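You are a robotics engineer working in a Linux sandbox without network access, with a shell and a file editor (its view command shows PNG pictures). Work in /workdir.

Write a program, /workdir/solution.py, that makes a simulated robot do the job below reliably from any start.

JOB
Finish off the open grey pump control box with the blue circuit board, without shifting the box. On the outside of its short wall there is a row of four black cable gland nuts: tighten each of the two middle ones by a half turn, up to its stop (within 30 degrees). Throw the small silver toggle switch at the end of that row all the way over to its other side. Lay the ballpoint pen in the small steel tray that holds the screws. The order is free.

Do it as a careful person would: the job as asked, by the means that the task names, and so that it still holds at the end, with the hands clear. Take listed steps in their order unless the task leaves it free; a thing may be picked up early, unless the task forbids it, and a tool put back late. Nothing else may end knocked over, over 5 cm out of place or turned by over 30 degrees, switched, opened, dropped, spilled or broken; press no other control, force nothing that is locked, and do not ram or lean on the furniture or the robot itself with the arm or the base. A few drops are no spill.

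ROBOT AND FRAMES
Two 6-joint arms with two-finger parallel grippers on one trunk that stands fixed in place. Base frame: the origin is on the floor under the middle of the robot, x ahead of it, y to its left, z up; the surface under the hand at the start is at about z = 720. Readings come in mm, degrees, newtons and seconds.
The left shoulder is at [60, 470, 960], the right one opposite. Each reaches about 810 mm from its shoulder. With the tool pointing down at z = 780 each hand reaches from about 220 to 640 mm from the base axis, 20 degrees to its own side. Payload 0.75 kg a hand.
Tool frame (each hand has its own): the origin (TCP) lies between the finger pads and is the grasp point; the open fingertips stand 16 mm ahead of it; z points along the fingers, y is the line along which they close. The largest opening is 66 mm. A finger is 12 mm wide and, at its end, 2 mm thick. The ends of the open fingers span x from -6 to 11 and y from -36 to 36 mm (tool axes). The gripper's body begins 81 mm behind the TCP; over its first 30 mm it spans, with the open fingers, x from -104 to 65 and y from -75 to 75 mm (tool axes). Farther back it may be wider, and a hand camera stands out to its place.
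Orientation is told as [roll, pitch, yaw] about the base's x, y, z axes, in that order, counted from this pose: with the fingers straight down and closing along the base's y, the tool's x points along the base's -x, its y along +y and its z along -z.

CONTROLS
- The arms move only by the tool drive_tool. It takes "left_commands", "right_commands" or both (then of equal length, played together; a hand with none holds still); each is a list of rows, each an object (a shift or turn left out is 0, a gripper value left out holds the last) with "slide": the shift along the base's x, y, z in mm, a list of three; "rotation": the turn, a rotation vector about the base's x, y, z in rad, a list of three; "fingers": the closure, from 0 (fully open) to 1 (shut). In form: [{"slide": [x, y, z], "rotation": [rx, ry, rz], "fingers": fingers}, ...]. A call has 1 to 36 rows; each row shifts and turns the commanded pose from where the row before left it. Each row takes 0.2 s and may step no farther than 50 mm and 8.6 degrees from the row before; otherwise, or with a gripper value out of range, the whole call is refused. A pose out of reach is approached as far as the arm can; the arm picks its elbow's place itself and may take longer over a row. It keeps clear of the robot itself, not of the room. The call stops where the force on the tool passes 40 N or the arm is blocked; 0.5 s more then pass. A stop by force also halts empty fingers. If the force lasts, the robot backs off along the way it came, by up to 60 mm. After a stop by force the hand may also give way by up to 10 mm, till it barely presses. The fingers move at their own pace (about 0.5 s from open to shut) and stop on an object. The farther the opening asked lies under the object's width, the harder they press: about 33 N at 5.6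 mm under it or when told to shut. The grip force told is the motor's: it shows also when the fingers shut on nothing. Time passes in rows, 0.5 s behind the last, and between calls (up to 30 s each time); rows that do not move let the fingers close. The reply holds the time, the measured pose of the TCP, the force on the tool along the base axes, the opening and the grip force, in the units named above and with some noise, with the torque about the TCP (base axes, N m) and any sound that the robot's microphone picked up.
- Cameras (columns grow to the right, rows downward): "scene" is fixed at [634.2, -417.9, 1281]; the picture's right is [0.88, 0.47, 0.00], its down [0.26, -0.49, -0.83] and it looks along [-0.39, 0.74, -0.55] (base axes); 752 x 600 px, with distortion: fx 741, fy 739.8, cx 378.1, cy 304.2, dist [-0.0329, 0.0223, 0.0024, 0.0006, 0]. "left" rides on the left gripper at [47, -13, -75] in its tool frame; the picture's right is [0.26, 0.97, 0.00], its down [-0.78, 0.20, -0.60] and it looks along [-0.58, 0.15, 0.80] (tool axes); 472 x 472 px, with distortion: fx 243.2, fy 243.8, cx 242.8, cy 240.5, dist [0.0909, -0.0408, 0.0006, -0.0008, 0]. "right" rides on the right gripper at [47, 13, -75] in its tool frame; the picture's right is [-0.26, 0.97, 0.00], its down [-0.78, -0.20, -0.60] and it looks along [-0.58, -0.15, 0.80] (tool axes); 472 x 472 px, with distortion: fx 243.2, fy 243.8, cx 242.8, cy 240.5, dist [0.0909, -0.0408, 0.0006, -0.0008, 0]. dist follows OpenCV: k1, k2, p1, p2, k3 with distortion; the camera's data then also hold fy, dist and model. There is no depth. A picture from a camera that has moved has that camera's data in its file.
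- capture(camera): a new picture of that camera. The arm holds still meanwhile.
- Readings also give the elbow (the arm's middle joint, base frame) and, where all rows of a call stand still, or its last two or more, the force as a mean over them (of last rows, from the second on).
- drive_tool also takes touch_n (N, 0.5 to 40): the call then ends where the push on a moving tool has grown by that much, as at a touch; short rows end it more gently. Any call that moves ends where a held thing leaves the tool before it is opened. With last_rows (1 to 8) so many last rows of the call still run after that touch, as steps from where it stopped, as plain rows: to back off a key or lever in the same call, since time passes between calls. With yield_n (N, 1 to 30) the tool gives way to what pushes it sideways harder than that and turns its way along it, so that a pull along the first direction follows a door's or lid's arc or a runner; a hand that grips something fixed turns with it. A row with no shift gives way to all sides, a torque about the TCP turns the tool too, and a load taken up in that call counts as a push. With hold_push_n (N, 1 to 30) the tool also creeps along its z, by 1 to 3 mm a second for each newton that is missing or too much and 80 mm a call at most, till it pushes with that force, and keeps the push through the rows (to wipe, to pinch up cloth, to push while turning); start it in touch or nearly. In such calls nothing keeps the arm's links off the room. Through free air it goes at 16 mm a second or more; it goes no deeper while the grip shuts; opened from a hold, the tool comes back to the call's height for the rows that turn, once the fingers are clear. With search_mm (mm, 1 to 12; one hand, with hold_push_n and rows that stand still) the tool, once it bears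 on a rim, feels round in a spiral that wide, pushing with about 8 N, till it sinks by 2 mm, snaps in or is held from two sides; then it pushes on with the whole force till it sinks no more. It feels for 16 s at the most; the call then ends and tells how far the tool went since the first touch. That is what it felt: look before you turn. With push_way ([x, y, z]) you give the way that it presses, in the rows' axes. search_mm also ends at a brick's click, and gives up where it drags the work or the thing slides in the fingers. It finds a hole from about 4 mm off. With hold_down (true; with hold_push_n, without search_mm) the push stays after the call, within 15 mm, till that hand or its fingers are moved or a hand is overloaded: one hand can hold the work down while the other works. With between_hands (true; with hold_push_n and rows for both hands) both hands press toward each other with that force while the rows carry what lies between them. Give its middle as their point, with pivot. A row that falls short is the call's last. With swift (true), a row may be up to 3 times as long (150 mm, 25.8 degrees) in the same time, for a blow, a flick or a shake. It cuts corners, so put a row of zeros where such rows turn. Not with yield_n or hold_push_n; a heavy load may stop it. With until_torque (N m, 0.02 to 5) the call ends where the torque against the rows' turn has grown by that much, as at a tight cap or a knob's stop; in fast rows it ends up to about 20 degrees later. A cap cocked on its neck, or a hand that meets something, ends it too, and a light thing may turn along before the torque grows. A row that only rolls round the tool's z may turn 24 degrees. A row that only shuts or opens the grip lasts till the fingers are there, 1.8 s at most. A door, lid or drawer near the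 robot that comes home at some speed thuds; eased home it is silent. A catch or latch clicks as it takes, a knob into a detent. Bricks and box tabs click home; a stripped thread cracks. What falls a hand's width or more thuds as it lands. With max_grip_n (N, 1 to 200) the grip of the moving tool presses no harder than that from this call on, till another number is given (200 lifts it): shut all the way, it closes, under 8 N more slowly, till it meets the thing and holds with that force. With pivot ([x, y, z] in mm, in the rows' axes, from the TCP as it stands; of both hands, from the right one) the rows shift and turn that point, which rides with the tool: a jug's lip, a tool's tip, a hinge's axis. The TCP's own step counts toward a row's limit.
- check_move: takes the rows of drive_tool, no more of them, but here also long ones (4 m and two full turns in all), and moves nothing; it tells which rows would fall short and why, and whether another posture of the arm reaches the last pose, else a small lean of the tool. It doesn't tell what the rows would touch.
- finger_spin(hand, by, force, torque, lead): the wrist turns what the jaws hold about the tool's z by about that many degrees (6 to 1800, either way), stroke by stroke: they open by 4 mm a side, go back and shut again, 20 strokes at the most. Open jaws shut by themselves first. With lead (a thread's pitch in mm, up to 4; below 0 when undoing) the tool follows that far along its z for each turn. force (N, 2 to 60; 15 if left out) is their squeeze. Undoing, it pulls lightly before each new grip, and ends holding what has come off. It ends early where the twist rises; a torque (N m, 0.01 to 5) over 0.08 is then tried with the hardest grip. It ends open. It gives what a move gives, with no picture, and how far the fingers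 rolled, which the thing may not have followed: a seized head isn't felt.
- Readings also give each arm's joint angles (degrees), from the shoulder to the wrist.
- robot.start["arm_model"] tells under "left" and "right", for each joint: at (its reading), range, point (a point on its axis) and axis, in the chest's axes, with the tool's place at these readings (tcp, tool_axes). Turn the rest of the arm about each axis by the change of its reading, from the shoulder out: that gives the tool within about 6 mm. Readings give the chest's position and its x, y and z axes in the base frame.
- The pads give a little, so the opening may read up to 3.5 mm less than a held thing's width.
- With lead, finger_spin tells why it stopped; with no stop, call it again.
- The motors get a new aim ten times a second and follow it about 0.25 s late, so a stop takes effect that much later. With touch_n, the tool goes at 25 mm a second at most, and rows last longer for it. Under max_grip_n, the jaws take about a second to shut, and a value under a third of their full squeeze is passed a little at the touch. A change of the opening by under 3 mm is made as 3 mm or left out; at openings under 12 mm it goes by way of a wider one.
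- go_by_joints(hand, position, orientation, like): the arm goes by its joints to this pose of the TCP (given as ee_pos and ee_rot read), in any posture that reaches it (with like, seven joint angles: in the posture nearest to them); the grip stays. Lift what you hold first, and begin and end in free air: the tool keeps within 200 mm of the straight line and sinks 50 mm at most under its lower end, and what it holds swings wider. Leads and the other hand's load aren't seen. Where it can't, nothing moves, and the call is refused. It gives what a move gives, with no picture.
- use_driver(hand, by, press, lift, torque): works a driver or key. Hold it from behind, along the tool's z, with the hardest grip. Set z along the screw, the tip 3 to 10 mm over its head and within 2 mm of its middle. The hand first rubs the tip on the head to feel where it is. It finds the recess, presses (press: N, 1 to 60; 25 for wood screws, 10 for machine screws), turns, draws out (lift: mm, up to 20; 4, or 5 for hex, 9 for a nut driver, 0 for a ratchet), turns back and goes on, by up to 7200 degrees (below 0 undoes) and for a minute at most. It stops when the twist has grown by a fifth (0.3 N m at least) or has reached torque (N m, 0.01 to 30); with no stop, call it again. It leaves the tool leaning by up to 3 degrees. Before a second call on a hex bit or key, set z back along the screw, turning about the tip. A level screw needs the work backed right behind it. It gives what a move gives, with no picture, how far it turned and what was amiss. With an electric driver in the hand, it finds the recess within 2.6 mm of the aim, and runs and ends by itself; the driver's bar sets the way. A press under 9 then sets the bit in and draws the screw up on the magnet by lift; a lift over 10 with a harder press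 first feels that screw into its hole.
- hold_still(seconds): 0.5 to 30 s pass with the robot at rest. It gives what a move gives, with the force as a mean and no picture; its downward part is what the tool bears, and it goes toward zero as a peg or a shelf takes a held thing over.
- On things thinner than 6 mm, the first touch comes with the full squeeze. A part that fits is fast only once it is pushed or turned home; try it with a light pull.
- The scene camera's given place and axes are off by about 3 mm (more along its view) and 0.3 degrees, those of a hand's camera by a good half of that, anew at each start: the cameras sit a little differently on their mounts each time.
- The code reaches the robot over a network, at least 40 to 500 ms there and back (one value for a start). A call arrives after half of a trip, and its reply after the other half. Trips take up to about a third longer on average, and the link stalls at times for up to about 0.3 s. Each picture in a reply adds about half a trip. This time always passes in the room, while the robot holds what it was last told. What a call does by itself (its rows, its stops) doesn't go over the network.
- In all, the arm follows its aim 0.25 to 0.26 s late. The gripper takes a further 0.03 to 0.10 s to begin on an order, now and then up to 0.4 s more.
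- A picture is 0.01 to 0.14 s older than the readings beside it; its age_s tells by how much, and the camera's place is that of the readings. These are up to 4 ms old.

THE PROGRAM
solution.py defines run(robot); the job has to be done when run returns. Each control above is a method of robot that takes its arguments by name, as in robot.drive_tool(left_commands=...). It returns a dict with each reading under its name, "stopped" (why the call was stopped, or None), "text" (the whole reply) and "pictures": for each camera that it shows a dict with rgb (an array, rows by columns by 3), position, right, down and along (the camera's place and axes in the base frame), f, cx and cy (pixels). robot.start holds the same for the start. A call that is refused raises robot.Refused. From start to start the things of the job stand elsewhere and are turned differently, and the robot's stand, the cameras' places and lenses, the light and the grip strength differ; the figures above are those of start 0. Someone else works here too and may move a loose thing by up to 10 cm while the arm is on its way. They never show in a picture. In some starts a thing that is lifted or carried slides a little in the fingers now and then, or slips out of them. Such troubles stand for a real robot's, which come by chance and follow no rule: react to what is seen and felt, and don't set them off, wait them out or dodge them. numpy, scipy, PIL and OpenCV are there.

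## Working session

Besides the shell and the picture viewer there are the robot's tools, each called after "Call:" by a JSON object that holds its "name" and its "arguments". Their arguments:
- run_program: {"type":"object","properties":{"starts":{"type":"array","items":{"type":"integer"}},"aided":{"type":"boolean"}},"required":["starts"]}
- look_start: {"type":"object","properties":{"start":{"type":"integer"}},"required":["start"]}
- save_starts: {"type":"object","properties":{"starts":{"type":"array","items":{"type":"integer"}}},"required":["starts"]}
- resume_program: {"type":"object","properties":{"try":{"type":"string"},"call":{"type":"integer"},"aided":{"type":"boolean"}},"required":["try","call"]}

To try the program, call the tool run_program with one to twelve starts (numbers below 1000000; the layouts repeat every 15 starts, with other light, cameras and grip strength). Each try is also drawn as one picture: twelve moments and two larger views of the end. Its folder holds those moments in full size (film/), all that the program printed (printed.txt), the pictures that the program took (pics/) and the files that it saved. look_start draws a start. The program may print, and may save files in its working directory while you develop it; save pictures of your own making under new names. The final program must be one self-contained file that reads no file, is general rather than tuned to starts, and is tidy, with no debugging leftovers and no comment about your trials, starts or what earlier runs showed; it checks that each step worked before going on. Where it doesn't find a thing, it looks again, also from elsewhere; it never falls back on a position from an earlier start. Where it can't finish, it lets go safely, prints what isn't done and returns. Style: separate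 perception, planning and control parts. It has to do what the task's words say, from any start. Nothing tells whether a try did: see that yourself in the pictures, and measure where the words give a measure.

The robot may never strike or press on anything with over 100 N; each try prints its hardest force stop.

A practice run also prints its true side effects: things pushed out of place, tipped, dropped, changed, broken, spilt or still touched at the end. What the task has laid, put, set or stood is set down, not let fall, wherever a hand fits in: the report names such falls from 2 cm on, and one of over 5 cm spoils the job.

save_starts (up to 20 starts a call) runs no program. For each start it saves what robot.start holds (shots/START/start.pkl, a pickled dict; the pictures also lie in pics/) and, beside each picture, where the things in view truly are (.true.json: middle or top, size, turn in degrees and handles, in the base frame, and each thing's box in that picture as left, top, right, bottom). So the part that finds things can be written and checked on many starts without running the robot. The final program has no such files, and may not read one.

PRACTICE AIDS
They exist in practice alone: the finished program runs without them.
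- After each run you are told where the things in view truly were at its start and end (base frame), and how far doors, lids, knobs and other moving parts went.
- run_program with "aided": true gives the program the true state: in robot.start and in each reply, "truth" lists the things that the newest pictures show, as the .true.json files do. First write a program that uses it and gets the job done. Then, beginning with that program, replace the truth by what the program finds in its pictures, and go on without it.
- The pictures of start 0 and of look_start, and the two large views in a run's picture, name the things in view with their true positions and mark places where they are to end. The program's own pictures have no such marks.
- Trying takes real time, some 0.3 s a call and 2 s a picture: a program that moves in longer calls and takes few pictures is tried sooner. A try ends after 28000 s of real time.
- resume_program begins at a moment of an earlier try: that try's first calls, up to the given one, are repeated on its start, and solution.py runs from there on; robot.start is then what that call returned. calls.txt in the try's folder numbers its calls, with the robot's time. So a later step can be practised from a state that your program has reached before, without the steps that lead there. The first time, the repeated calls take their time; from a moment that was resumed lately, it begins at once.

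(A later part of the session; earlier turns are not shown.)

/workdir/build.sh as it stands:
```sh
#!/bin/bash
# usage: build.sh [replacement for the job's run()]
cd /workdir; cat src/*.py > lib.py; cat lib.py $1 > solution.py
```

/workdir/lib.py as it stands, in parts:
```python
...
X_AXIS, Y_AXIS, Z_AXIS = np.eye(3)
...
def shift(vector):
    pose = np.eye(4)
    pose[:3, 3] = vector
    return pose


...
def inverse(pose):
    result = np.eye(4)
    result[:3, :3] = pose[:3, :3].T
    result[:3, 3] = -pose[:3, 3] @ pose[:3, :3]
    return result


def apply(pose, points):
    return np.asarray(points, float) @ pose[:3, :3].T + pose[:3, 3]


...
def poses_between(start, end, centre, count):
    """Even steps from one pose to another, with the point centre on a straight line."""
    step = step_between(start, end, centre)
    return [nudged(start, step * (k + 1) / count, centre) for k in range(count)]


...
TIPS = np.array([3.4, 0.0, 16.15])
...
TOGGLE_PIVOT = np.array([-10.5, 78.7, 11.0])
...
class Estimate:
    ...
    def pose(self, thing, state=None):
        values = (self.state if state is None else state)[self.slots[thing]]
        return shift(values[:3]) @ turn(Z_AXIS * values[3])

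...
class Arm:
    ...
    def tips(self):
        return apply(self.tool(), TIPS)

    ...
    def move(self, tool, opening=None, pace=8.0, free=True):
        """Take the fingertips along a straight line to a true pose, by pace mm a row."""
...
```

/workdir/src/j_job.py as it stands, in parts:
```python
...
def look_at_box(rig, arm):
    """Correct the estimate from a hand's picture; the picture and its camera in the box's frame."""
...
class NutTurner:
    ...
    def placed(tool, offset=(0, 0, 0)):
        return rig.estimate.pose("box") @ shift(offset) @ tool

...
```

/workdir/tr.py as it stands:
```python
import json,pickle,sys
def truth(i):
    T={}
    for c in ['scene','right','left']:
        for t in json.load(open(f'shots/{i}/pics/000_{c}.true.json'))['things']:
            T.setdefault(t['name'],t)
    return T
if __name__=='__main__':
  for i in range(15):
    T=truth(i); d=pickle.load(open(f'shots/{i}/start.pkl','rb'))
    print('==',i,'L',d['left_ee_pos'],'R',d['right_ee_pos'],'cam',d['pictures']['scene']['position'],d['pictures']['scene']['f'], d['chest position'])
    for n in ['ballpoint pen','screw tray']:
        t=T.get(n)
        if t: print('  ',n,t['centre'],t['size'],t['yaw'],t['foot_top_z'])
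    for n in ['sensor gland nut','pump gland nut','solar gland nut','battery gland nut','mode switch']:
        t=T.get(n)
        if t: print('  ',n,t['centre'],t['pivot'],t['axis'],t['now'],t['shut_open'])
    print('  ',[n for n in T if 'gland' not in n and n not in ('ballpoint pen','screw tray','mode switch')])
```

```bash
cd /workdir && cat src/h_control.py src/j_job.py dev/x4.py dev/hook.py dev/u2.py
```

```text
# ======================================================================================
# Control
# ======================================================================================

class Arm:
    """Moves one arm along paths of joint readings, allowing for the joints' sag and friction.

    drive_tool only takes steps from its own commanded pose, which it does not tell; aim is the
    estimate of that pose, refined by where free moves end.
    """

    MAX_ROWS = 36
    FRICTION = np.array([0.14, 1.14, 0.45, 0.16, 0.24, 0.09])   # by which a moving joint trails
    SOFTNESS = np.array([0.0, 0.182, 0.042, 0.35, 0.31, 0.0])   # sag per leverage of the hand's weight

    def __init__(self, rig, hand):
        self.rig, self.hand = rig, hand
        self.kinematics = rig.estimate.kinematics[hand]
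        self._guess_aim()

    def reading(self, name):
        return np.array(self.rig.readings[f"{self.hand}_{name}"], float)

    def opening(self):
        return float(self.reading("gripper_width"))

    def told_tool(self):
        pose = shift(self.reading("ee_pos"))
        pose[:3, :3] = Rotation.from_euler("xyz", self.reading("ee_rot"), degrees=True).as_matrix()
        return pose @ turn(180 * Y_AXIS)

    def joints(self):
        """The joint readings, sharpened by the finer reading of the tool's position."""
        joints = np.delete(self.reading("joint angles"), 2)
        slopes = self.kinematics.jacobian(joints)[:3]
        miss = self.reading("ee_pos") - self.kinematics.tool(joints)[:3, 3]
        return joints + slopes.T @ np.linalg.solve(slopes @ slopes.T + 20 * np.eye(3), miss)

    def tool(self):
        return self.rig.estimate.tool(self.hand, self.joints())

    def tips(self):
        return apply(self.tool(), TIPS)

    def _sag(self, joints):
        return -self.SOFTNESS * self.kinematics.jacobian(joints, -0.7 * self.kinematics.hand * Z_AXIS)[2]

    def _aim_slopes(self, joints):
        """Shift (base axes) and turn (tool axes) of the aim per degree of each joint."""
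        slopes = self.kinematics.jacobian(joints)
        return np.vstack([slopes[:3], self.aim[:3, :3].T @ slopes[3:]])

    def _guess_aim(self):
        joints = self.joints()
        self.aim = self.kinematics.tool(joints - 0.7 * self._sag(joints))
        spread = self._aim_slopes(joints) * (0.3 * self.FRICTION + 0.12)
        self.aim_covariance = spread @ spread.T

    def _learn_aim(self, goal, moved):
        """A Kalman step from how far the joints that moved have missed their goal."""
        slopes = np.linalg.inv(self._aim_slopes(goal))[moved]
        jitter = np.diag(np.square([0.65] * 3 + [0.15] * 3))
        self.aim_covariance += 0.06 * jitter
        spread = slopes @ (self.aim_covariance + jitter) @ slopes.T + 0.15 ** 2 * np.eye(len(slopes))
        gain = self.aim_covariance @ slopes.T @ np.linalg.inv(spread)
        step = gain @ np.clip(self.joints() - goal, -2, 2)[moved]
        self.aim = shift(step[:3]) @ self.aim @ turn(step[3:])
        self.aim_covariance -= gain @ slopes @ self.aim_covariance

    def _drive(self, aims, opening, **options):
        """Send poses as rows; the reason for a stop, or None."""
        rows = []
        for aim in aims:
            step = step_between(self.aim, aim, self.aim[:3, 3]).round(6)
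            parts = int(max(np.linalg.norm(step[:3]) / 45, np.linalg.norm(step[3:]) / 8)) + 1
            row = {"slide": (step[:3] / parts).tolist(), "rotation": np.radians(step[3:] / parts).tolist()}
            if opening is not None:
                row["fingers"] = float(np.clip(1 - opening / FULL_OPENING, 0, 1))
            rows += [row] * parts
            self.aim = aim
        for first in range(0, len(rows), self.MAX_ROWS):
            commands = {f"{self.hand}_commands": rows[first:first + self.MAX_ROWS]}
            self.rig.readings = self.rig.robot.drive_tool(**commands, **options)
            if self.rig.readings["stopped"]:
                self._guess_aim()
                return self.rig.readings["stopped"]
        return None

    def follow(self, path, opening=None, free=True):
        """Pass through joint readings, one a row, and end with no joint pulling on its friction."""
        start, goal = self.joints(), path[-1]
        changes = np.diff(np.vstack([start, path]), axis=0)
        headings = np.sign(changes) * (np.abs(changes).sum(0) > 0.04)
        leads = [joints + self.FRICTION * heading for joints, heading in zip(path, headings)]
        aims = [joints - self._sag(joints) for joints in leads + leads[-1:] * 3 + [goal]]
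        if min(self.kinematics.freedom(aim) for aim in aims) < 0:
            raise StepFailed(f"the {self.hand} arm would meet a joint's limit")
        stop = self._drive([self.kinematics.tool(aim) for aim in aims], opening)
        moved = headings[-1] * np.sum(changes[-3:], axis=0) > 0.3
        if free and not stop and moved.any():
            self._learn_aim(goal, moved)
        return stop

    def move(self, tool, opening=None, pace=8.0, free=True):
        """Take the fingertips along a straight line to a true pose, by pace mm a row."""
        step = step_between(self.tool(), tool, self.tips())
        rows = int(max(np.linalg.norm(step[:3]), 3 * np.linalg.norm(step[3:])) / pace) + 1
        path = [self.rig.estimate.joints(self.hand, pose)
                for pose in poses_between(self.tool(), tool, self.tips(), rows)]
        if any(joints is None for joints in path):
            raise StepFailed(f"the {self.hand} arm does not reach")
        return self.follow(path, opening, free)

    def swing(self, joints, opening=None):
        """Go to a posture with all joints moving evenly."""
        start = self.joints()
        travel = np.linalg.norm((self.kinematics.tool(joints) - self.kinematics.tool(start))[:3, 3])
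        rows = int(max(travel / 20, np.abs(joints - start).max() / 5)) + 2
        ease = (1 - np.cos(np.linspace(0, np.pi, rows + 1)[1:])) / 2
        return self.follow(start + ease[:, None] * (joints - start), opening)

    def travel(self, tool, opening=None):
        """Go to a true pose by a route that is clear."""
        for posture in self.rig.planner.route(self.hand, self.joints(), tool, max(self.opening(), opening or 0)):
            if self.swing(posture, opening):
                raise StepFailed(f"the {self.hand} arm was stopped on its way")

    def roll_towards(self, tool, free=True):
        """Turn the hand about the line from wrist to fingertips, which moves no large joint."""
        angle = step_between(self.tool(), tool, self.tips())[3:] @ tool[:3, 2]
        start = self.kinematics.tool(self.joints())
        axis = unit(start[:3, :3] @ (TIPS + self.kinematics.hand * Z_AXIS))
        angles = np.linspace(0, angle, int(abs(angle) / 5) + 2)[1:]
        return self.follow([self.kinematics.joints(nudged(start, np.r_[0, 0, 0, a * axis], apply(start, TIPS)))
                            for a in angles], free=free)

    def settle(self, tool, tolerance=1.0, tries=8):
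        """Correct small misses of the fingertips, with as few large joints as will do."""
        weights = np.kron(np.diag([1.0, 0.35]), tool[:3, :3].T) * np.c_[[1, 1, 0.7, 1, 1, 1]]
        for attempt in range(tries + 1):
            miss = weights @ step_between(self.tool(), tool, self.tips())
            if np.linalg.norm(miss) < tolerance or attempt == tries:
                return np.linalg.norm(miss) < 2 * tolerance
            joints = self.joints()
            slopes = weights @ self.kinematics.jacobian(joints, TIPS)
            for used in ([3, 4, 5], [0, 3, 4, 5], [2, 3, 4, 5], [1, 3, 4, 5], [0, 2, 3, 4, 5], range(6)):
                change = np.linalg.lstsq(slopes[:, used], miss, rcond=None)[0]
                if np.linalg.norm(slopes[:, used] @ change - miss) < 0.7 * tolerance:
                    break
            joints[used] += change
            self.follow([joints])

    def grip(self, opening, force=None):
        options = {} if force is None else {"max_grip_n": force}
        self._drive([self.aim] * 2, opening, **options)
        return self.opening()


class Rig:
    """The robot with its newest readings, its two arms, the shared estimate and the planner."""

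    def __init__(self, robot):
        self.robot, self.readings = robot, robot.start
        self.estimate = Estimate({hand: Kinematics(robot.start, hand) for hand in HANDS})
        self.planner = Planner(self.estimate)
        self.arms = {hand: Arm(self, hand) for hand in HANDS}

    def capture(self, name):
        data = self.robot.capture(camera=name)["pictures"][name]
        if name == "scene":
            return Picture(name, data)
        arm = self.arms[name]
        picture = Picture(name, data, arm.joints(), arm.opening())
        self.estimate.note_posture(name, picture.joints)
        if name not in self.estimate.mounts:
            self.estimate.mounts[name] = find_mount(picture, arm.told_tool()).camera
        picture.cover_fingers(self.estimate.mounts[name])
        return picture

    def park(self, hand):
        """Raise a hand in front of its own shoulder, out of the other's way."""
        arm = self.arms[hand]
        place = arm.kinematics.shoulder * [1, 0.9, 1] + [240, 0, 90]
        if np.linalg.norm(arm.tool()[:3, 3] - place) > 40:
            arm.travel(shift(place) @ attitude(0, 90, 0), FULL_OPENING)

    def take(self, hand):
        """This hand's arm, with the other one parked."""
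        self.park(HANDS[1 - HANDS.index(hand)])
        return self.arms[hand]


# ======================================================================================
# The job: nuts and toggle
# ======================================================================================

HALF_TURN = 180.0
NUT_SQUEEZE = 6.0   # newtons: enough to turn a nut, too little to drag the box


def look_at_box(rig, arm):
    """Correct the estimate from a hand's picture; the picture and its camera in the box's frame."""
    picture = rig.capture(arm.hand)
    match = best_match(picture, box_model({}), GLAND_ROW, *rig.estimate.expect(picture, "box", GLAND_ROW))
    if match.support < 0.3:
        raise StepFailed("the gland row is not seen where it should be")
    rig.estimate.absorb(picture, "box", GLAND_ROW, match)
    return picture, match.camera


def view_wall(rig, arm, point, distance, dip=55):
    arm.travel(rig.planner.wall_view(arm.hand, point, distance, dip), FULL_OPENING)
    return look_at_box(rig, arm)


def best_hand(plan):
    """The hand for which plan(hand) gives the best result."""
    merits = {hand: result.merit for hand in HANDS if (result := plan(hand))}
    if not merits:
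        raise StepFailed("neither hand reaches it")
    return max(merits, key=merits.get)


class NutTurner:
    """Tightens one gland nut stroke by stroke, keeping count by the direction of its flats."""

    def __init__(self, rig, gland):
        self.rig, self.gland = rig, gland
        self.arm = rig.take(best_hand(lambda hand: rig.planner.strokes(hand, gland)))
        self.middle = np.array([-gland.hex_end, gland.y, 0.0])
        self.plan = self.flat = self.stop = None

    def tighten(self):
        self.flat = self._inspect((140, 85, 55))
        self.stop = self.flat + HALF_TURN
        for _ in range(3):
            self.plan = self.rig.planner.strokes(self.arm.hand, self.gland)
            if self.plan is None:
                raise StepFailed("the hand does not reach it")
            self._work()
            self.flat += wrap(self._inspect((55, 85)) - self.flat, 60)
            if self.stop - self.flat < 12:
                return
        raise StepFailed(f"it is still about {self.stop - self.flat:.0f} degrees from its stop")

    def _inspect(self, distances):
        """The direction of the flats on which several views from above agree best."""
        angles = []
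        for distance, dip in [(d, 55) for d in distances] + [(60, 70), (60, 42)]:
            if dip != 55 and angles:
                break
            angle = nut_angle(*view_wall(self.rig, self.arm, self.middle, distance, dip), self.gland)
            if angle is not None:
                angles.append(angle)
        if not angles:
            raise StepFailed("its flats cannot be made out")
        return min(angles[::-1], key=lambda angle: np.abs(wrap(np.array(angles) - angle, 60)).sum())

    def _grip_pose(self, angle, offset=(0, 0, 0)):
        return self.rig.estimate.pose("box") @ shift(offset) @ nut_grip(self.gland, self.plan.attitude, angle)

    def _next_stroke(self):
        """The flat to take, and the angles at which the fingers take it and leave it."""
        first, last = self.plan.first, self.plan.last
        earliest = min(first - 10, last - 75)
        flat = earliest + (self.flat - earliest) % 60
        start = max(flat, first)
        return flat, start, min(last, start + max(self.stop - self.flat, 0) + 8)

    def _work(self):
        """Go in, make the strokes that take the nut to its stop, and come out again."""
        arm, opening, standoff = self.arm, nut_opening(self.gland), -26 * self.plan.attitude[:3, 2] * [1, 1, 0.4]
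        start = end = self._next_stroke()[1]
        arm.travel(self._grip_pose(start, standoff), opening)
        look_at_box(self.rig, arm)
        arm.settle(self._grip_pose(start, standoff), 1.5)
        arm.move(self._grip_pose(start), pace=4)
        for _ in range(7):
            flat, start, end = self._next_stroke()
            arm.roll_towards(self._grip_pose(start))
            look_at_box(self.rig, arm)
            if arm.settle(self._grip_pose(start)) and -2.5 < arm.grip(0, NUT_SQUEEZE) - self.gland.flats < 7:
                arm.roll_towards(self._grip_pose(end), free=False)
                self.flat += end - flat
            arm.grip(opening)
            look_at_box(self.rig, arm)
            if self.flat > self.stop + 2:
                self.flat = self.stop
                break
            arm.settle(self._grip_pose(end), 1.8)
        arm.move(self._grip_pose(end, standoff), pace=4)


def throw_toggle(rig):
    arm = rig.take(best_hand(lambda hand: rig.planner.toggle_push(hand, UP)))
    view_wall(rig, arm, TOGGLE_PIVOT - 30 * Y_AXIS, 140)
    view_wall(rig, arm, TOGGLE_PIVOT - 10 * Y_AXIS, 70, 35)
    position = UP
    push = rig.planner.toggle_push(arm.hand, position)

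    def placed(tool, offset=(0, 0, 0)):
        return rig.estimate.pose("box") @ shift(offset) @ tool

    standoff = -25 * push.start[:3, 2] * [1, 1, 0.4]
    arm.grip(0, NUT_SQUEEZE)
    arm.travel(placed(push.start, standoff))
    look_at_box(rig, arm)
    arm.move(placed(push.start), pace=4)
    look_at_box(rig, arm)
    arm.settle(placed(push.start), 1.2)
    for tool in poses_between(push.start, shift(-position * 1.5 * Z_AXIS) @ push.end, TOGGLE_PIVOT, 8):
        arm.move(placed(tool), pace=2, free=False)
    look_at_box(rig, arm)
    arm.move(placed(push.start), pace=4)
    look_at_box(rig, arm)
    arm.move(placed(push.start, standoff), pace=4)
    look_at_box(rig, arm)
    view_wall(rig, arm, TOGGLE_PIVOT - 10 * Y_AXIS, 70, 35)
    view_wall(rig, arm, TOGGLE_PIVOT - 30 * Y_AXIS, 140)

def run(robot):
    T={t['name']:t for t in robot.start['truth']}
    t=T['pump gland nut']; yaw=np.degrees(np.arctan2(t['axis'][1],t['axis'][0]))
    rig=Rig(robot); E=rig.estimate; E.place('box',np.r_[t['pivot'],yaw],[5,5,.5,1.5])
    for h in HANDS: rig.capture(h)
    for g in GLANDS[1:3]: NutTurner(rig,g).tighten()
    throw_toggle(rig)
    for h in HANDS: rig.park(h)
    rig.capture('scene')
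    for n in ('screw tray','ballpoint pen'):
        c=np.array(T[n]['centre']); A=rig.take('left' if c[1]>0 else 'right')
        for z in (170,70):
            for r in (0,180):
                tl=shift(c+[0,0,z])@attitude(T[n]['yaw'] if 'pen' in n else 0,90,r)
                if rig.planner.freedom(A.hand,tl)>5 and rig.planner.clearance(tl,66)>25: A.travel(tl); rig.capture(A.hand); break


# ---- development log ----
import pickle,sys,time
np.set_printoptions(suppress=True,precision=1,linewidth=220)
_OUT=open('out.txt','w'); _LOG=[]; _T={}; _T0={}
def pr(*a): print(' '.join(' '.join(str(x) for x in a).split()),file=_OUT,flush=True)
def _truth(r):
    for t in r.get('truth',[]): _T[t['name']]=t; _T0.setdefault(t['name'],t)
def _ts():
    if not _T: return ''
    g=lambda n:_T.get(n,{}).get('now')
    d=[np.array(_T[n]['pivot'])-_T0[n]['pivot'] for n in ('solar gland nut',) if n in _T]
    pen=_T.get('ballpoint pen'); moved=pen and pen['centre']!=_T0['ballpoint pen']['centre']
    return '| %s %s %s %s'%(g('pump gland nut'),g('solar gland nut'),g('mode switch'),d[0].astype(int) if d else '')+(' pen %s %s'%(np.array(pen['centre']).astype(int),pen['yaw']) if moved else '')
def _caller():
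    f=sys._getframe(2); n=[]
    while f and len(n)<2:
        if f.f_code.co_name not in ('follow','swing','_d','_c'): n.append(f.f_code.co_name)
        f=f.f_back
    return '<'.join(n)
_drive0,_follow0,_cap0,_abs0,_na0=Arm._drive,Arm.follow,Rig.capture,Estimate.absorb,nut_angle
def follow(self,path,*a,**k): self.goal=path[-1]; return _follow0(self,path,*a,**k)
def _d(self,*a,**k):
    r=_drive0(self,*a,**k); R=self.rig.readings; _truth(R); E=self.rig.estimate
    B=inverse(E.pose('box')); g=E.tool(self.hand,getattr(self,'goal',self.joints()))
    snd=[l for l in R['text'].split('\n') if 'sound' in l or 'hear' in l or 'short' in l]
    pr(self.hand[0],_caller(),apply(B,self.tips()),'miss',step_between(B@g,B@self.tool(),apply(B@g,TIPS))[:3],'w',self.opening(),_ts(),r or '',*snd); return r
def _c(self,name):
    class R:
        def capture(s,camera): r=rb.capture(camera=camera); _truth(r); return r
    rb=self.robot; self.robot=R()
    try: p=_cap0(self,name)
    finally: self.robot=rb
    d=dict(p.__dict__); d['rgb']=p.rgb.astype(np.uint8); del d['grey']; p.number=len(_LOG); E=self.estimate
    _LOG.append(dict(p=d,tag=_caller(),truth=dict(_T),state=E.state.copy(),cov=E.covariance.copy(),found=set(E.found),mounts=dict(E.mounts),fits={})); return p
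def _a(self,p,thing,centre,m):
    pr('  look',p.number,p.name,thing,step_between(self.camera(p,thing),m.camera,centre),'sup',round(m.support,2),'strain',round(m.strain,1)); _LOG[p.number]['fits'][thing]=m.camera
    _abs0(self,p,thing,centre,m)
def nut_angle(p,cam,g):
    a=_na0(p,cam,g); pr('  angle',g.y,a); return a
Arm._drive,Arm.follow,Rig.capture,Estimate.absorb=_d,follow,_c,_a
_run0=run
def run(robot):
    _truth(robot.start); t=time.process_time()
    try: _run0(robot)
    finally: pr('cpu',round(time.process_time()-t)); pickle.dump((_LOG,{k:v for k,v in robot.start.items() if k!='pictures'}),open('log.pkl','wb'))
import sys,pickle,glob,os; sys.path.insert(0,'/workdir')
from lib import *
from tr import truth
np.set_printoptions(suppress=True,precision=2,linewidth=200)
def true_box(i):
    t=truth(i%15)['pump gland nut']; yaw=np.degrees(np.arctan2(t['axis'][1],t['axis'][0]))
    return np.r_[t['pivot'],round((yaw+12)/45)*45-12]
def start(i): return pickle.load(open(f'/workdir/shots/{i}/start.pkl','rb'))
def grid(ims,n):
    ims=list(ims)
    while len(ims)%n: ims.append(ims[0]*0)
    return np.vstack([np.hstack(ims[k:k+n]) for k in range(0,len(ims),n)])
def draw(p,cam,ol,centre,z=2,half=(130,100),text=''):
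    E,N,w=p.find_edges(cam,ol,2); U=p.project(cam,ol.points); c=p.project(cam,centre).astype(int)-half; c=np.clip(c,0,p.size-2*np.array(half))
    im=(255*(p.rgb[:,:,::-1]/255.)**.7).astype(np.uint8); im[p.covered>0,0]//=2
    im=cv2.resize(im[c[1]:c[1]+2*half[1],c[0]:c[0]+2*half[0]],None,fx=z,fy=z,interpolation=cv2.INTER_CUBIC)
    for u,e,ww in zip(U,E,w): cv2.circle(im,tuple(((u-c+.5)*z-.5).round().astype(int).tolist()),1 if z>1.2 else 0,(0,255,0) if ww>.3 and np.linalg.norm(u-e)<1 else (0,0,255),-1)
    cv2.putText(im,text,(4,16),0,.5,(0,255,255),1)
    return im
def unpack(d):
    p=Picture.__new__(Picture); p.__dict__.update(d); p.rgb=p.rgb.astype(np.float32); p.grey=p.rgb.mean(2); return p
def crop(p,cam,centre,z=3,half=(90,75),gamma=.55,text='',pts=None):
    c=p.project(cam,np.array(centre,float)).astype(int)-half; c=np.clip(c,0,p.size-2*np.array(half))
    im=(255*(p.rgb[:,:,::-1]/255.)**gamma).astype(np.uint8)
    im=cv2.resize(im[c[1]:c[1]+2*half[1],c[0]:c[0]+2*half[0]],None,fx=z,fy=z,interpolation=cv2.INTER_CUBIC)
    for k,P in enumerate(pts or []):
        for u in p.project(cam,P): cv2.circle(im,tuple(((u-c+.5)*z-.5).round().astype(int).tolist()),1 if z>1.5 else 0,[(0,255,0),(0,0,255),(255,200,0),(255,0,255)][k%4],-1)
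    cv2.putText(im,text,(4,16),0,.5,(0,255,255),1)
    return im
```

```bash
cd /workdir && cut -c1-150 runs/009_start5/out.txt | grep -v "^  look" | sed -n 1,110p
```

```text
r travel<park [-219.6 -483. 268.1] miss [-0.3 -0.6 1.2] w 66.1 | 0.0 0.0 -25.0 [0 0 0]
l travel<view_wall [-93.1 2.2 106.1] miss [ 0.3 -1.2 4.7] w 66.1 | 0.0 0.0 -25.0 [0 0 0]
look 2 left box [-14.4 6. -4.2 -6.4 3.7 7.4] sup 0.51 strain 7.9
angle 0.0 20
l travel<view_wall [-60.2 4. 57.9] miss [1.7 0.6 1.5] w 66.1 | 0.0 0.0 -25.0 [0 0 0]
look 3 left box [-1.3 1.5 -1.5 -0. 0.1 0.2] sup 0.38 strain 2.0
angle 0.0 19
l travel<view_wall [-43.8 6. 33.1] miss [-0. -1.3 1.3] w 66.1 | 0.0 0.0 -25.0 [0 0 0]
look 4 left box [ 0.9 1.5 -0.4 -0.1 -0.1 0.3] sup 0.34 strain 2.4
angle 0.0 21
l travel<_work [-42.3 0.3 3.5] miss [-0.5 0.3 -1.3] w 49.0 | 0.0 0.0 -25.0 [0 0 0]
look 5 left box [-1. -2.5 -9.6 -0.3 1.5 -1.2] sup 0.41 strain 8.6
l settle<_work [-42. 0.6 5.2] miss [-0.2 -0.1 0.7] w 49.0 | 0.0 0.0 -25.0 [0 0 0]
l move<_work [-18.4 -0.3 0.7] miss [ 0.4 -0.3 0.7] w 49.0 | 0.0 0.0 -25.0 [0 0 0]
l roll_towards<_work [-18.3 -0.2 0.9] miss [0.1 0. 0.2] w 49.0 | 0.0 0.0 -25.0 [0 0 0]
look 6 left box [-0.9 -1.4 0. -0. -0.1 -0.1] sup 0.51 strain 2.1
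l settle<_work [-19.9 -0.9 -0.3] miss [-0.3 -0.8 -0.5] w 49.0 | 0.0 0.0 -25.0 [0 0 0]
l settle<_work [-19.2 0.6 1. ] miss [0.4 0.6 0.7] w 49.0 | 0.0 0.0 -25.0 [0 0 0]
l settle<_work [-19.4 0.5 0.7] miss [0.1 0.6 0.2] w 49.0 | 0.0 0.0 -25.0 [0 0 0]
l grip<_work [-19.3 0.1 1.2] miss [0.2 0.2 0.8] w 32.7 | 0.1 0.0 -25.0 [0 0 0]
l roll_towards<_work [-22. -2.3 -0.3] miss [-2.7 -2.6 -1.5] w 31.5 | 80.5 0.0 -25.0 [0 0 0]
l grip<_work [-20.8 -0.4 0. ] miss [-1.4 -0.8 -1.2] w 49.8 | 80.5 0.0 -25.0 [0 0 0]
look 7 left box [ 0.4 -0.2 0.1 0.3 0.1 -0.7] sup 0.36 strain 1.5
l roll_towards<_work [-19.6 -0.2 1.8] miss [1. 0.6 1.8] w 49.8 | 80.5 0.0 -25.0 [0 0 0]
look 8 left box [-0.5 0.2 0. -0.2 -0.1 0.4] sup 0.5 strain 0.8
l settle<_work [-18.8 -0.2 1.2] miss [-0. -0. 0.8] w 49.8 | 80.5 0.0 -25.0 [0 0 0]
l settle<_work [-19.2 0.3 0. ] miss [ 0.1 0.5 -0.2] w 49.8 | 80.5 0.0 -25.0 [0 0 0]
l grip<_work [-18.6 1.7 0.4] miss [0.7 1.9 0.1] w 33.4 | 76.6 0.0 -25.0 [0 0 0]
l roll_towards<_work [-20.5 -1.4 0.4] miss [-1.9 -3.4 0.1] w 31.9 | 136.6 0.0 -25.0 [0 0 0]
l grip<_work [-18.3 1.2 1.3] miss [ 0.2 -0.8 0.9] w 49.0 | 136.6 0.0 -25.0 [0 0 0]
look 9 left box [ 0. -0.2 -0.2 0.1 0.1 -0.5] sup 0.35 strain 1.0
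l roll_towards<_work [-17.7 0.8 2.9] miss [ 0.9 -0. 1.9] w 49.0 | 136.6 0.0 -25.0 [0 0 0]
look 10 left box [ 0.7 -0.4 -0. -0.2 -0.1 0.3] sup 0.52 strain 1.2
l settle<_work [-18.5 -0.8 0.2] miss [ 0. -0.4 0.2] w 49.0 | 136.6 0.0 -25.0 [0 0 0]
l grip<_work [-17.9 -0.1 0.4] miss [0.6 0.3 0.4] w 32.7 | 134.0 0.0 -25.0 [0 0 0]
l roll_towards<_work [-19.4 -2.1 1.1] miss [-1.5 -2.3 0.7] w 32.7 | 180.0 0.0 -25.0 [1 0 0]
l grip<_work [-18.2 -1.3 2.1] miss [-0.3 -1.5 1.7] w 49.8 | 180.0 0.0 -25.0 [1 0 0]
look 11 left box [-0.5 0.3 -0.3 0.1 0.1 -0.5] sup 0.37 strain 1.8
l move<_work [-42.2 1.3 0.4] miss [-0.5 1.3 -4.5] w 49.8 | 180.0 0.0 -25.0 [1 0 0]
l travel<view_wall [-42.9 8.9 30.6] miss [ 0.9 1.7 -1.3] w 65.7 | 180.0 0.0 -25.0 [1 0 0]
look 12 left box [-1.8 0.4 -0.4 0.1 0.4 -0. ] sup 0.39 strain 0.7
angle 0.0 None
l travel<view_wall [-62.1 4.7 57.7] miss [-0.2 1.3 1.3] w 65.7 | 180.0 0.0 -25.0 [1 0 0]
look 13 left box [ 0.1 0.6 0.7 0.1 -0. -0. ] sup 0.42 strain 0.5
angle 0.0 24
l travel<view_wall [-91.1 39.4 96.3] miss [-0.6 0.2 -5.2] w 65.7 | 180.0 0.0 -25.0 [1 0 0]
look 14 left box [ 0.2 -0.7 0.5 -0. -0. -0.2] sup 0.51 strain 0.3
angle 35.8 7
l travel<view_wall [-56.3 40.2 60.4] miss [2.7 1. 4. ] w 65.7 | 180.0 0.0 -25.0 [1 0 0]
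look 15 left box [-0.6 0.3 -0.1 0.1 0.1 -0.1] sup 0.49 strain 0.6
angle 35.8 3
l travel<view_wall [-40.8 40.3 34.5] miss [1. 1.1 2.7] w 65.7 | 180.0 0.0 -25.0 [1 0 0]
look 16 left box [-0.5 0.3 -0.4 -0.1 0.1 0.1] sup 0.43 strain 0.5
angle 35.8 5
l travel<_work [-40.7 35.8 4.9] miss [-0.6 0. 0. ] w 40.7 | 180.0 0.0 -25.0 [1 0 0]
look 17 left box [-1.6 0.2 -0.4 0.1 0.1 0. ] sup 0.47 strain 0.9
l settle<_work [-39.8 35.5 6. ] miss [ 0.2 -0.4 0.8] w 40.7 | 180.0 0.0 -25.0 [1 0 0]
l move<_work [-16.5 36.7 1.9] miss [0.7 0.9 1.9] w 40.7 | 180.0 0.0 -25.0 [1 0 0]
l roll_towards<_work [-16.5 36.6 2.1] miss [ 0. -0.1 0.2] w 40.7 | 180.0 0.0 -25.0 [1 0 0]
look 18 left box [-0.1 0.6 0.1 0.2 -0.1 0.1] sup 0.37 strain 0.5
l settle<_work [-17.5 35.5 0.6] miss [ 0. -0.1 0.2] w 40.7 | 180.0 0.0 -25.0 [1 0 0]
l grip<_work [-17.3 35.6 0.9] miss [0.3 0. 0.6] w 26.6 | 180.0 -0.0 -25.0 [1 0 0]
l roll_towards<_work [-18.7 34.8 -0.8] miss [-1.5 -0.9 -1.8] w 25.8 | 180.0 30.3 -25.0 [1 0 0]
l grip<_work [-18.1 34.5 0.4] miss [-0.8 -1.3 -0.6] w 39.9 | 180.0 30.3 -25.0 [1 0 0]
look 19 left box [ 0.9 -2.4 -1.2 -0.3 0.2 -0.7] sup 0.4 strain 5.0
l settle<_work [-16.8 35.6 -0.4] miss [ 0.1 -0.3 0.2] w 39.9 | 180.0 30.3 -25.0 [1 0 0]
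l roll_towards<_work [-15.6 35.2 1.6] miss [ 1.2 -0.2 2. ] w 39.9 | 180.0 30.3 -25.0 [1 0 0]
look 20 left box [ 0.6 0.3 0.2 -0.2 -0.1 0.2] sup 0.53 strain 0.3
l settle<_work [-16.6 35.8 0.5] miss [0.8 0.3 0.6] w 39.9 | 180.0 30.3 -25.0 [1 0 0]
l grip<_work [-16.7 35.9 1.2] miss [0.6 0.3 1.4] w 25.5 | 180.0 29.1 -25.0 [1 0 0]
l roll_towards<_work [-19.2 34.8 -1.5] miss [-2.5 -1.3 -2.8] w 24.3 | 180.0 86.1 -25.0 [2 1 0]
l grip<_work [-17.6 34.9 0.7] miss [-0.9 -1.2 -0.6] w 40.3 | 180.0 86.2 -25.0 [2 1 0]
look 21 left box [-1. -2.6 0.1 -0.2 0.1 -0.1] sup 0.41 strain 1.6
l settle<_work [-16.5 34.8 1.4] miss [ 0.8 -0.9 1.3] w 40.3 | 180.0 86.2 -25.0 [2 1 0]
l settle<_work [-16.7 35.7 1.1] miss [0.6 0.1 1. ] w 40.3 | 180.0 86.2 -25.0 [2 1 0]
l roll_towards<_work [-16.1 35. 2.4] miss [ 0.6 -0.5 1.4] w 40.3 | 180.0 86.2 -25.0 [2 1 0]
look 22 left box [ 0.2 0.5 -0.3 -0.1 -0. 0.2] sup 0.47 strain 0.2
l settle<_work [-17.4 35.7 -0.6] miss [-0.3 0.2 -0.6] w 40.3 | 180.0 86.2 -25.0 [2 1 0]
l grip<_work [-16.4 35. 1.1] miss [ 0.7 -0.5 1.1] w 25.8 | 180.0 86.2 -25.0 [2 1 0]
l roll_towards<_work [-18.4 33.8 -0.8] miss [-2. -1.5 -1.9] w 24.7 | 180.0 145.4 -25.0 [3 2 0]
l grip<_work [-16.4 33.4 2.1] miss [ 0. -1.9 0.9] w 39.5 | 180.0 145.5 -25.0 [3 2 0]
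look 23 left box [-1.5 -1. 0. 0. 0. 0.1] sup 0.41 strain 1.6
l settle<_work [-17.5 34.6 -0.1] miss [-0.2 -0.9 -0.3] w 39.5 | 180.0 145.5 -25.0 [3 2 0]
l roll_towards<_work [-16. 34.1 2.6] miss [ 1.5 -0.2 2.7] w 39.5 | 180.0 145.5 -25.0 [3 2 0]
look 24 left box [ 0.3 -0. -0.1 0.1 -0.1 -0. ] sup 0.48 strain 0.2
l settle<_work [-15.5 34.9 3.2] miss [ 1.6 -1.4 3.1] w 39.5 | 180.0 145.5 -25.0 [3 2 0]
l settle<_work [-16.8 35.1 0.9] miss [ 0.5 -0.3 0.8] w 39.5 | 180.0 145.5 -25.0 [3 2 0]
l settle<_work [-17.2 35.6 0.3] miss [ 0.1 -0. 0.3] w 39.5 | 180.0 145.5 -25.0 [3 2 0]
l grip<_work [-16.8 35.8 0.8] miss [0.5 0.2 0.8] w 25.8 | 180.0 146.0 -25.0 [3 2 0]
l roll_towards<_work [-17.8 34.4 0.4] miss [-1. -1.6 -0.4] w 26.2 | 180.0 180.0 -25.0 [4 3 0]
l grip<_work [-17.4 34.3 0.7] miss [-0.7 -1.7 -0.1] w 40.3 | 180.0 180.0 -25.0 [4 3 0]
look 25 left box [-0.1 -1.7 -0.2 -0.1 0.1 -0.3] sup 0.47 strain 0.7
l move<_work [-41. 36.3 1.4] miss [-0.9 0.5 -3.5] w 40.3 | 180.0 180.0 -25.0 [4 3 0]
l travel<view_wall [-41.3 40.3 30.8] miss [ 0.5 1.1 -1.1] w 66.1 | 180.0 180.0 -25.0 [4 3 0]
look 26 left box [-2.3 1.3 -0.5 0.1 0.5 0.4] sup 0.44 strain 1.5
angle 35.8 11
l travel<view_wall [-59.8 40.1 53. ] miss [-0.8 0.9 -3.4] w 66.1 | 180.0 180.0 -25.0 [4 3 0]
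look 27 left box [ 0.2 0.3 0.9 0. -0.1 0.1] sup 0.45 strain 0.8
angle 35.8 11
l travel<view_wall [-81.2 51.7 110.3] miss [ 0.4 -0.4 -2.2] w 66.1 | 180.0 180.0 -25.0 [4 3 0]
look 28 left box [ 1. 0.4 0.9 -0.1 -0.1 0.3] sup 0.58 strain 1.7
l travel<view_wall [-54.4 71.9 42.2] miss [ 0.2 -0.2 0.3] w 66.1 | 180.0 180.0 -25.0 [4 3 0]
look 29 left box [-1. -1.1 -2.7 0.2 0.2 -0.2] sup 0.49 strain 1.4
l grip<throw_toggle [-55.3 70.9 39.8] miss [-0. -0.1 0.3] w 0.0 | 180.0 180.0 -25.0 [4 3 0]
l travel<throw_toggle [-45.9 77.5 35.2] miss [-0.5 -1.2 0.3] w 0.0 | 180.0 180.0 -25.0 [4 3 0]
look 30 left box [ 1.1 -0.1 0.2 0. -0.1 -0.1] sup 0.64 strain 0.8
l move<throw_toggle [-22.8 78.1 31.5] miss [ 0.5 -0.6 1.3] w 0.0 | 180.0 180.0 -25.0 [4 3 0]
look 31 left box [-0.2 -0.2 -1. -0.1 0.1 0.1] sup 0.59 strain 1.0
l move<throw_toggle [-24.5 79.7 27.1] miss [-1.2 1. -0.4] w 0.0 | 180.0 180.0 -25.0 [4 3 0]
l move<throw_toggle [-23.7 77.9 25.3] miss [-0.4 -0.8 0.6] w 0.0 | 180.0 180.0 -25.0 [4 3 0]
```

```bash
cd /workdir && cut -c1-150 runs/009_start5/out.txt | sed -n 111,124p; echo; grep -A16 "grip<throw" runs/009_start6/out.txt | cut -c1-150; python3 -c "
from tr import truth
T=truth(5)
for k in ('mode switch','ballpoint pen','screw tray'): print(T[k])
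print(list(T))" 2>/dev/null || (cd dev; python3 -c "
from tr import truth
T=truth(5)
for k in ('mode switch','ballpoint pen','screw tray'): print(T[k])
print(list(T))")
```

```text
l move<throw_toggle [-23.4 77.3 23.6] miss [-0.1 -1.4 1.6] w 0.0 | 180.0 180.0 -24.5 [4 3 0]
l move<throw_toggle [-22.1 77.7 22.6] miss [ 1.2 -1. 3.4] w 0.0 | 180.0 180.0 -24.5 [4 3 0]
l move<throw_toggle [-23.6 78.1 15.5] miss [-0.3 -0.6 -0.9] w 0.0 | 180.0 180.0 -0.1 [4 3 0] heard: click
l move<throw_toggle [-22.9 78.2 14.9] miss [ 0.4 -0.5 1.2] w 0.0 | 180.0 180.0 1.0 [4 3 0]
l move<throw_toggle [-22.3 78.1 15.1] miss [ 1. -0.6 4.2] w 0.0 | 180.0 180.0 0.5 [4 3 0]
l move<throw_toggle [-21.1 77.1 13.2] miss [ 2.2 -1.6 5. ] w 0.0 | 180.0 180.0 6.4 [4 3 0]
look 32 left box [ 0.1 -0.9 0.1 0. 0. -0.1] sup 0.41 strain 0.9
l move<throw_toggle [-25. 79.5 26.4] miss [-1.7 0.8 -3.8] w 0.0 | 180.0 180.0 8.3 [4 3 0]
look 33 left box [ 0.2 -0.2 0. -0. -0. 0.1] sup 0.47 strain 0.1
l move<throw_toggle [-45.8 78.9 32.9] miss [-0.4 0.2 -1.9] w 0.0 | 180.0 180.0 8.3 [4 3 0]
look 34 left box [ 1.1 4.3 -0.1 -0.2 -0. 0.9] sup 0.62 strain 13.4
l travel<view_wall [-54.6 71.6 41.2] miss [ 0.1 -0.5 -0.7] w 65.7 | 180.0 180.0 8.3 [4 3 0]
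look 35 left box [-0.8 -3.5 0.8 0.2 -0.1 -0.6] sup 0.49 strain 3.6
l travel<view_wall [-81.6 51.7 112.4] miss [-0. -0.4 -0.1] w 65.7 | 180.0 180.0 8.3 [4 3 0]

r grip<throw_toggle [-47.3 43.7 43.8] miss [-0.2 0.7 2.7] w 0.3 | 180.0 180.0 -25.0 [0 0 0]
r travel<throw_toggle [-39.5 64.5 31.1] miss [ 0.7 -1.7 -3.8] w 0.3 | 180.0 180.0 -25.0 [0 0 0]
look 32 right box [ 0.3 0.1 -0.3 -0.1 0.1 0.2] sup 0.46 strain 0.5
r move<throw_toggle [-24.7 82.6 33.4] miss [-0.1 0.8 3.2] w 0.3 | 180.0 180.0 -25.0 [0 0 0]
look 33 right box [ 0.2 0.5 0. 0.1 -0. 0. ] sup 0.34 strain 0.5
r settle<throw_toggle [-24.9 81.7 31.2] miss [0.3 0.3 0.6] w 0.3 | 180.0 180.0 -25.0 [0 0 0]
r move<throw_toggle [-23.6 81.6 28.7] miss [ 1. -0.2 1.2] w 0.3 | 180.0 180.0 -25.0 [0 0 0]
r move<throw_toggle [-25.1 83.5 27.6] miss [-0.5 1.7 2.7] w 0.3 | 180.0 180.0 -25.0 [0 0 0]
r move<throw_toggle [-24.3 81.4 25. ] miss [ 0.3 -0.4 2.7] w 0.3 | 180.0 180.0 -25.0 [0 0 0]
r move<throw_toggle [-24.8 82.7 24.3] miss [-0.2 0.9 4.6] w 0.0 | 180.0 180.0 -24.5 [0 0 0]
r move<throw_toggle [-25.5 84.2 23.5] miss [-0.9 2.4 6.4] w 0.0 | 180.0 180.0 -23.0 [0 0 0]
r move<throw_toggle [-25.2 81.6 16.3] miss [-0.6 -0.2 1.8] w 0.0 | 180.0 180.0 1.4 [0 0 0] heard: click
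r move<throw_toggle [-24.6 83.3 16.2] miss [-0. 1.5 4.4] w 0.0 | 180.0 180.0 0.7 [0 0 0]
r move<throw_toggle [-24.6 84.3 16.2] miss [0. 2.4 7.1] w 0.0 | 180.0 180.0 0.5 [0 0 0]
look 34 right box [-0. 0.1 -0. -0. 0. 0. ] sup 0.41 strain 0.1
r move<throw_toggle [-24.1 80.7 28.7] miss [ 0.5 -1.1 -1.5] w 0.3 | 180.0 180.0 0.5 [0 0 0]
look 35 right box [ 0.3 -0.3 0.3 -0.1 -0.1 0. ] sup 0.4 strain 0.5
{'name': 'mode switch', 'centre': [606.0, 85.0, 784.0], 'handles': [[602.0, 86.0, 786.0]], 'moves': 'turns', 'axis': [-0.21, -0.98, 0.0], 'pivot': [618.0, 82.0, 778.0], 'now': -25.0, 'shut_open': [-25.0, 25.0], 'box': [220, 436, 235, 446]}
{'name': 'ballpoint pen', 'centre': [378.0, -176.0, 724.0], 'size': [138.0, 12.0, 10.0], 'yaw': 139.0, 'tilt': 22, 'foot_top_z': [717.0, 731.0], 'box': [301, 329, 377, 348]}
{'name': 'screw tray', 'centre': [382.0, -39.0, 728.0], 'size': [90.0, 110.0, 16.0], 'yaw': -20.0, 'tilt': 0, 'foot_top_z': [720.0, 736.0], 'box': [332, 358, 394, 409]}
['ballpoint pen', 'screw tray', 'pump gland nut', 'solar gland nut', 'mode switch', 'knurled cover screw', 'black array lead', 'minus array plug', 'battery gland nut', 'sensor gland nut', 'W fork lug', 'plus array plug', 'V fork lug']
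```

```bash
cd /workdir && python3 - <<'E'
s=open('src/j_job.py').read()
a=s.index("    for tool in poses_between(push.start, shift(-position")
b=s.index("    look_at_box(rig, arm)\n    arm.move(placed(push.start), pace=4)\n    look_at_box(rig, arm)\n    arm.move(placed(push.start, standoff)")
s=s[:a]+'''    lead = np.zeros(3)
    for tool in poses_between(push.start, shift(-position * 15 * Z_AXIS) @ push.end, TOGGLE_PIVOT, 12):
        arm.move(placed(tool, lead), pace=2, free=False)
        miss = apply(tool, TIPS) - apply(inverse(rig.estimate.pose("box")), arm.tips())
        lead = np.clip(lead + 0.6 * miss, -4, 4) * [1, 1, 0]
'''+s[b:]
s=s.replace("NUT_SQUEEZE = 6.0","NUT_SQUEEZE = 4.0")
open('src/j_job.py','w').write(s)
E
./build.sh "dev/x4.py dev/hook.py"
```

```text
(no output)
```

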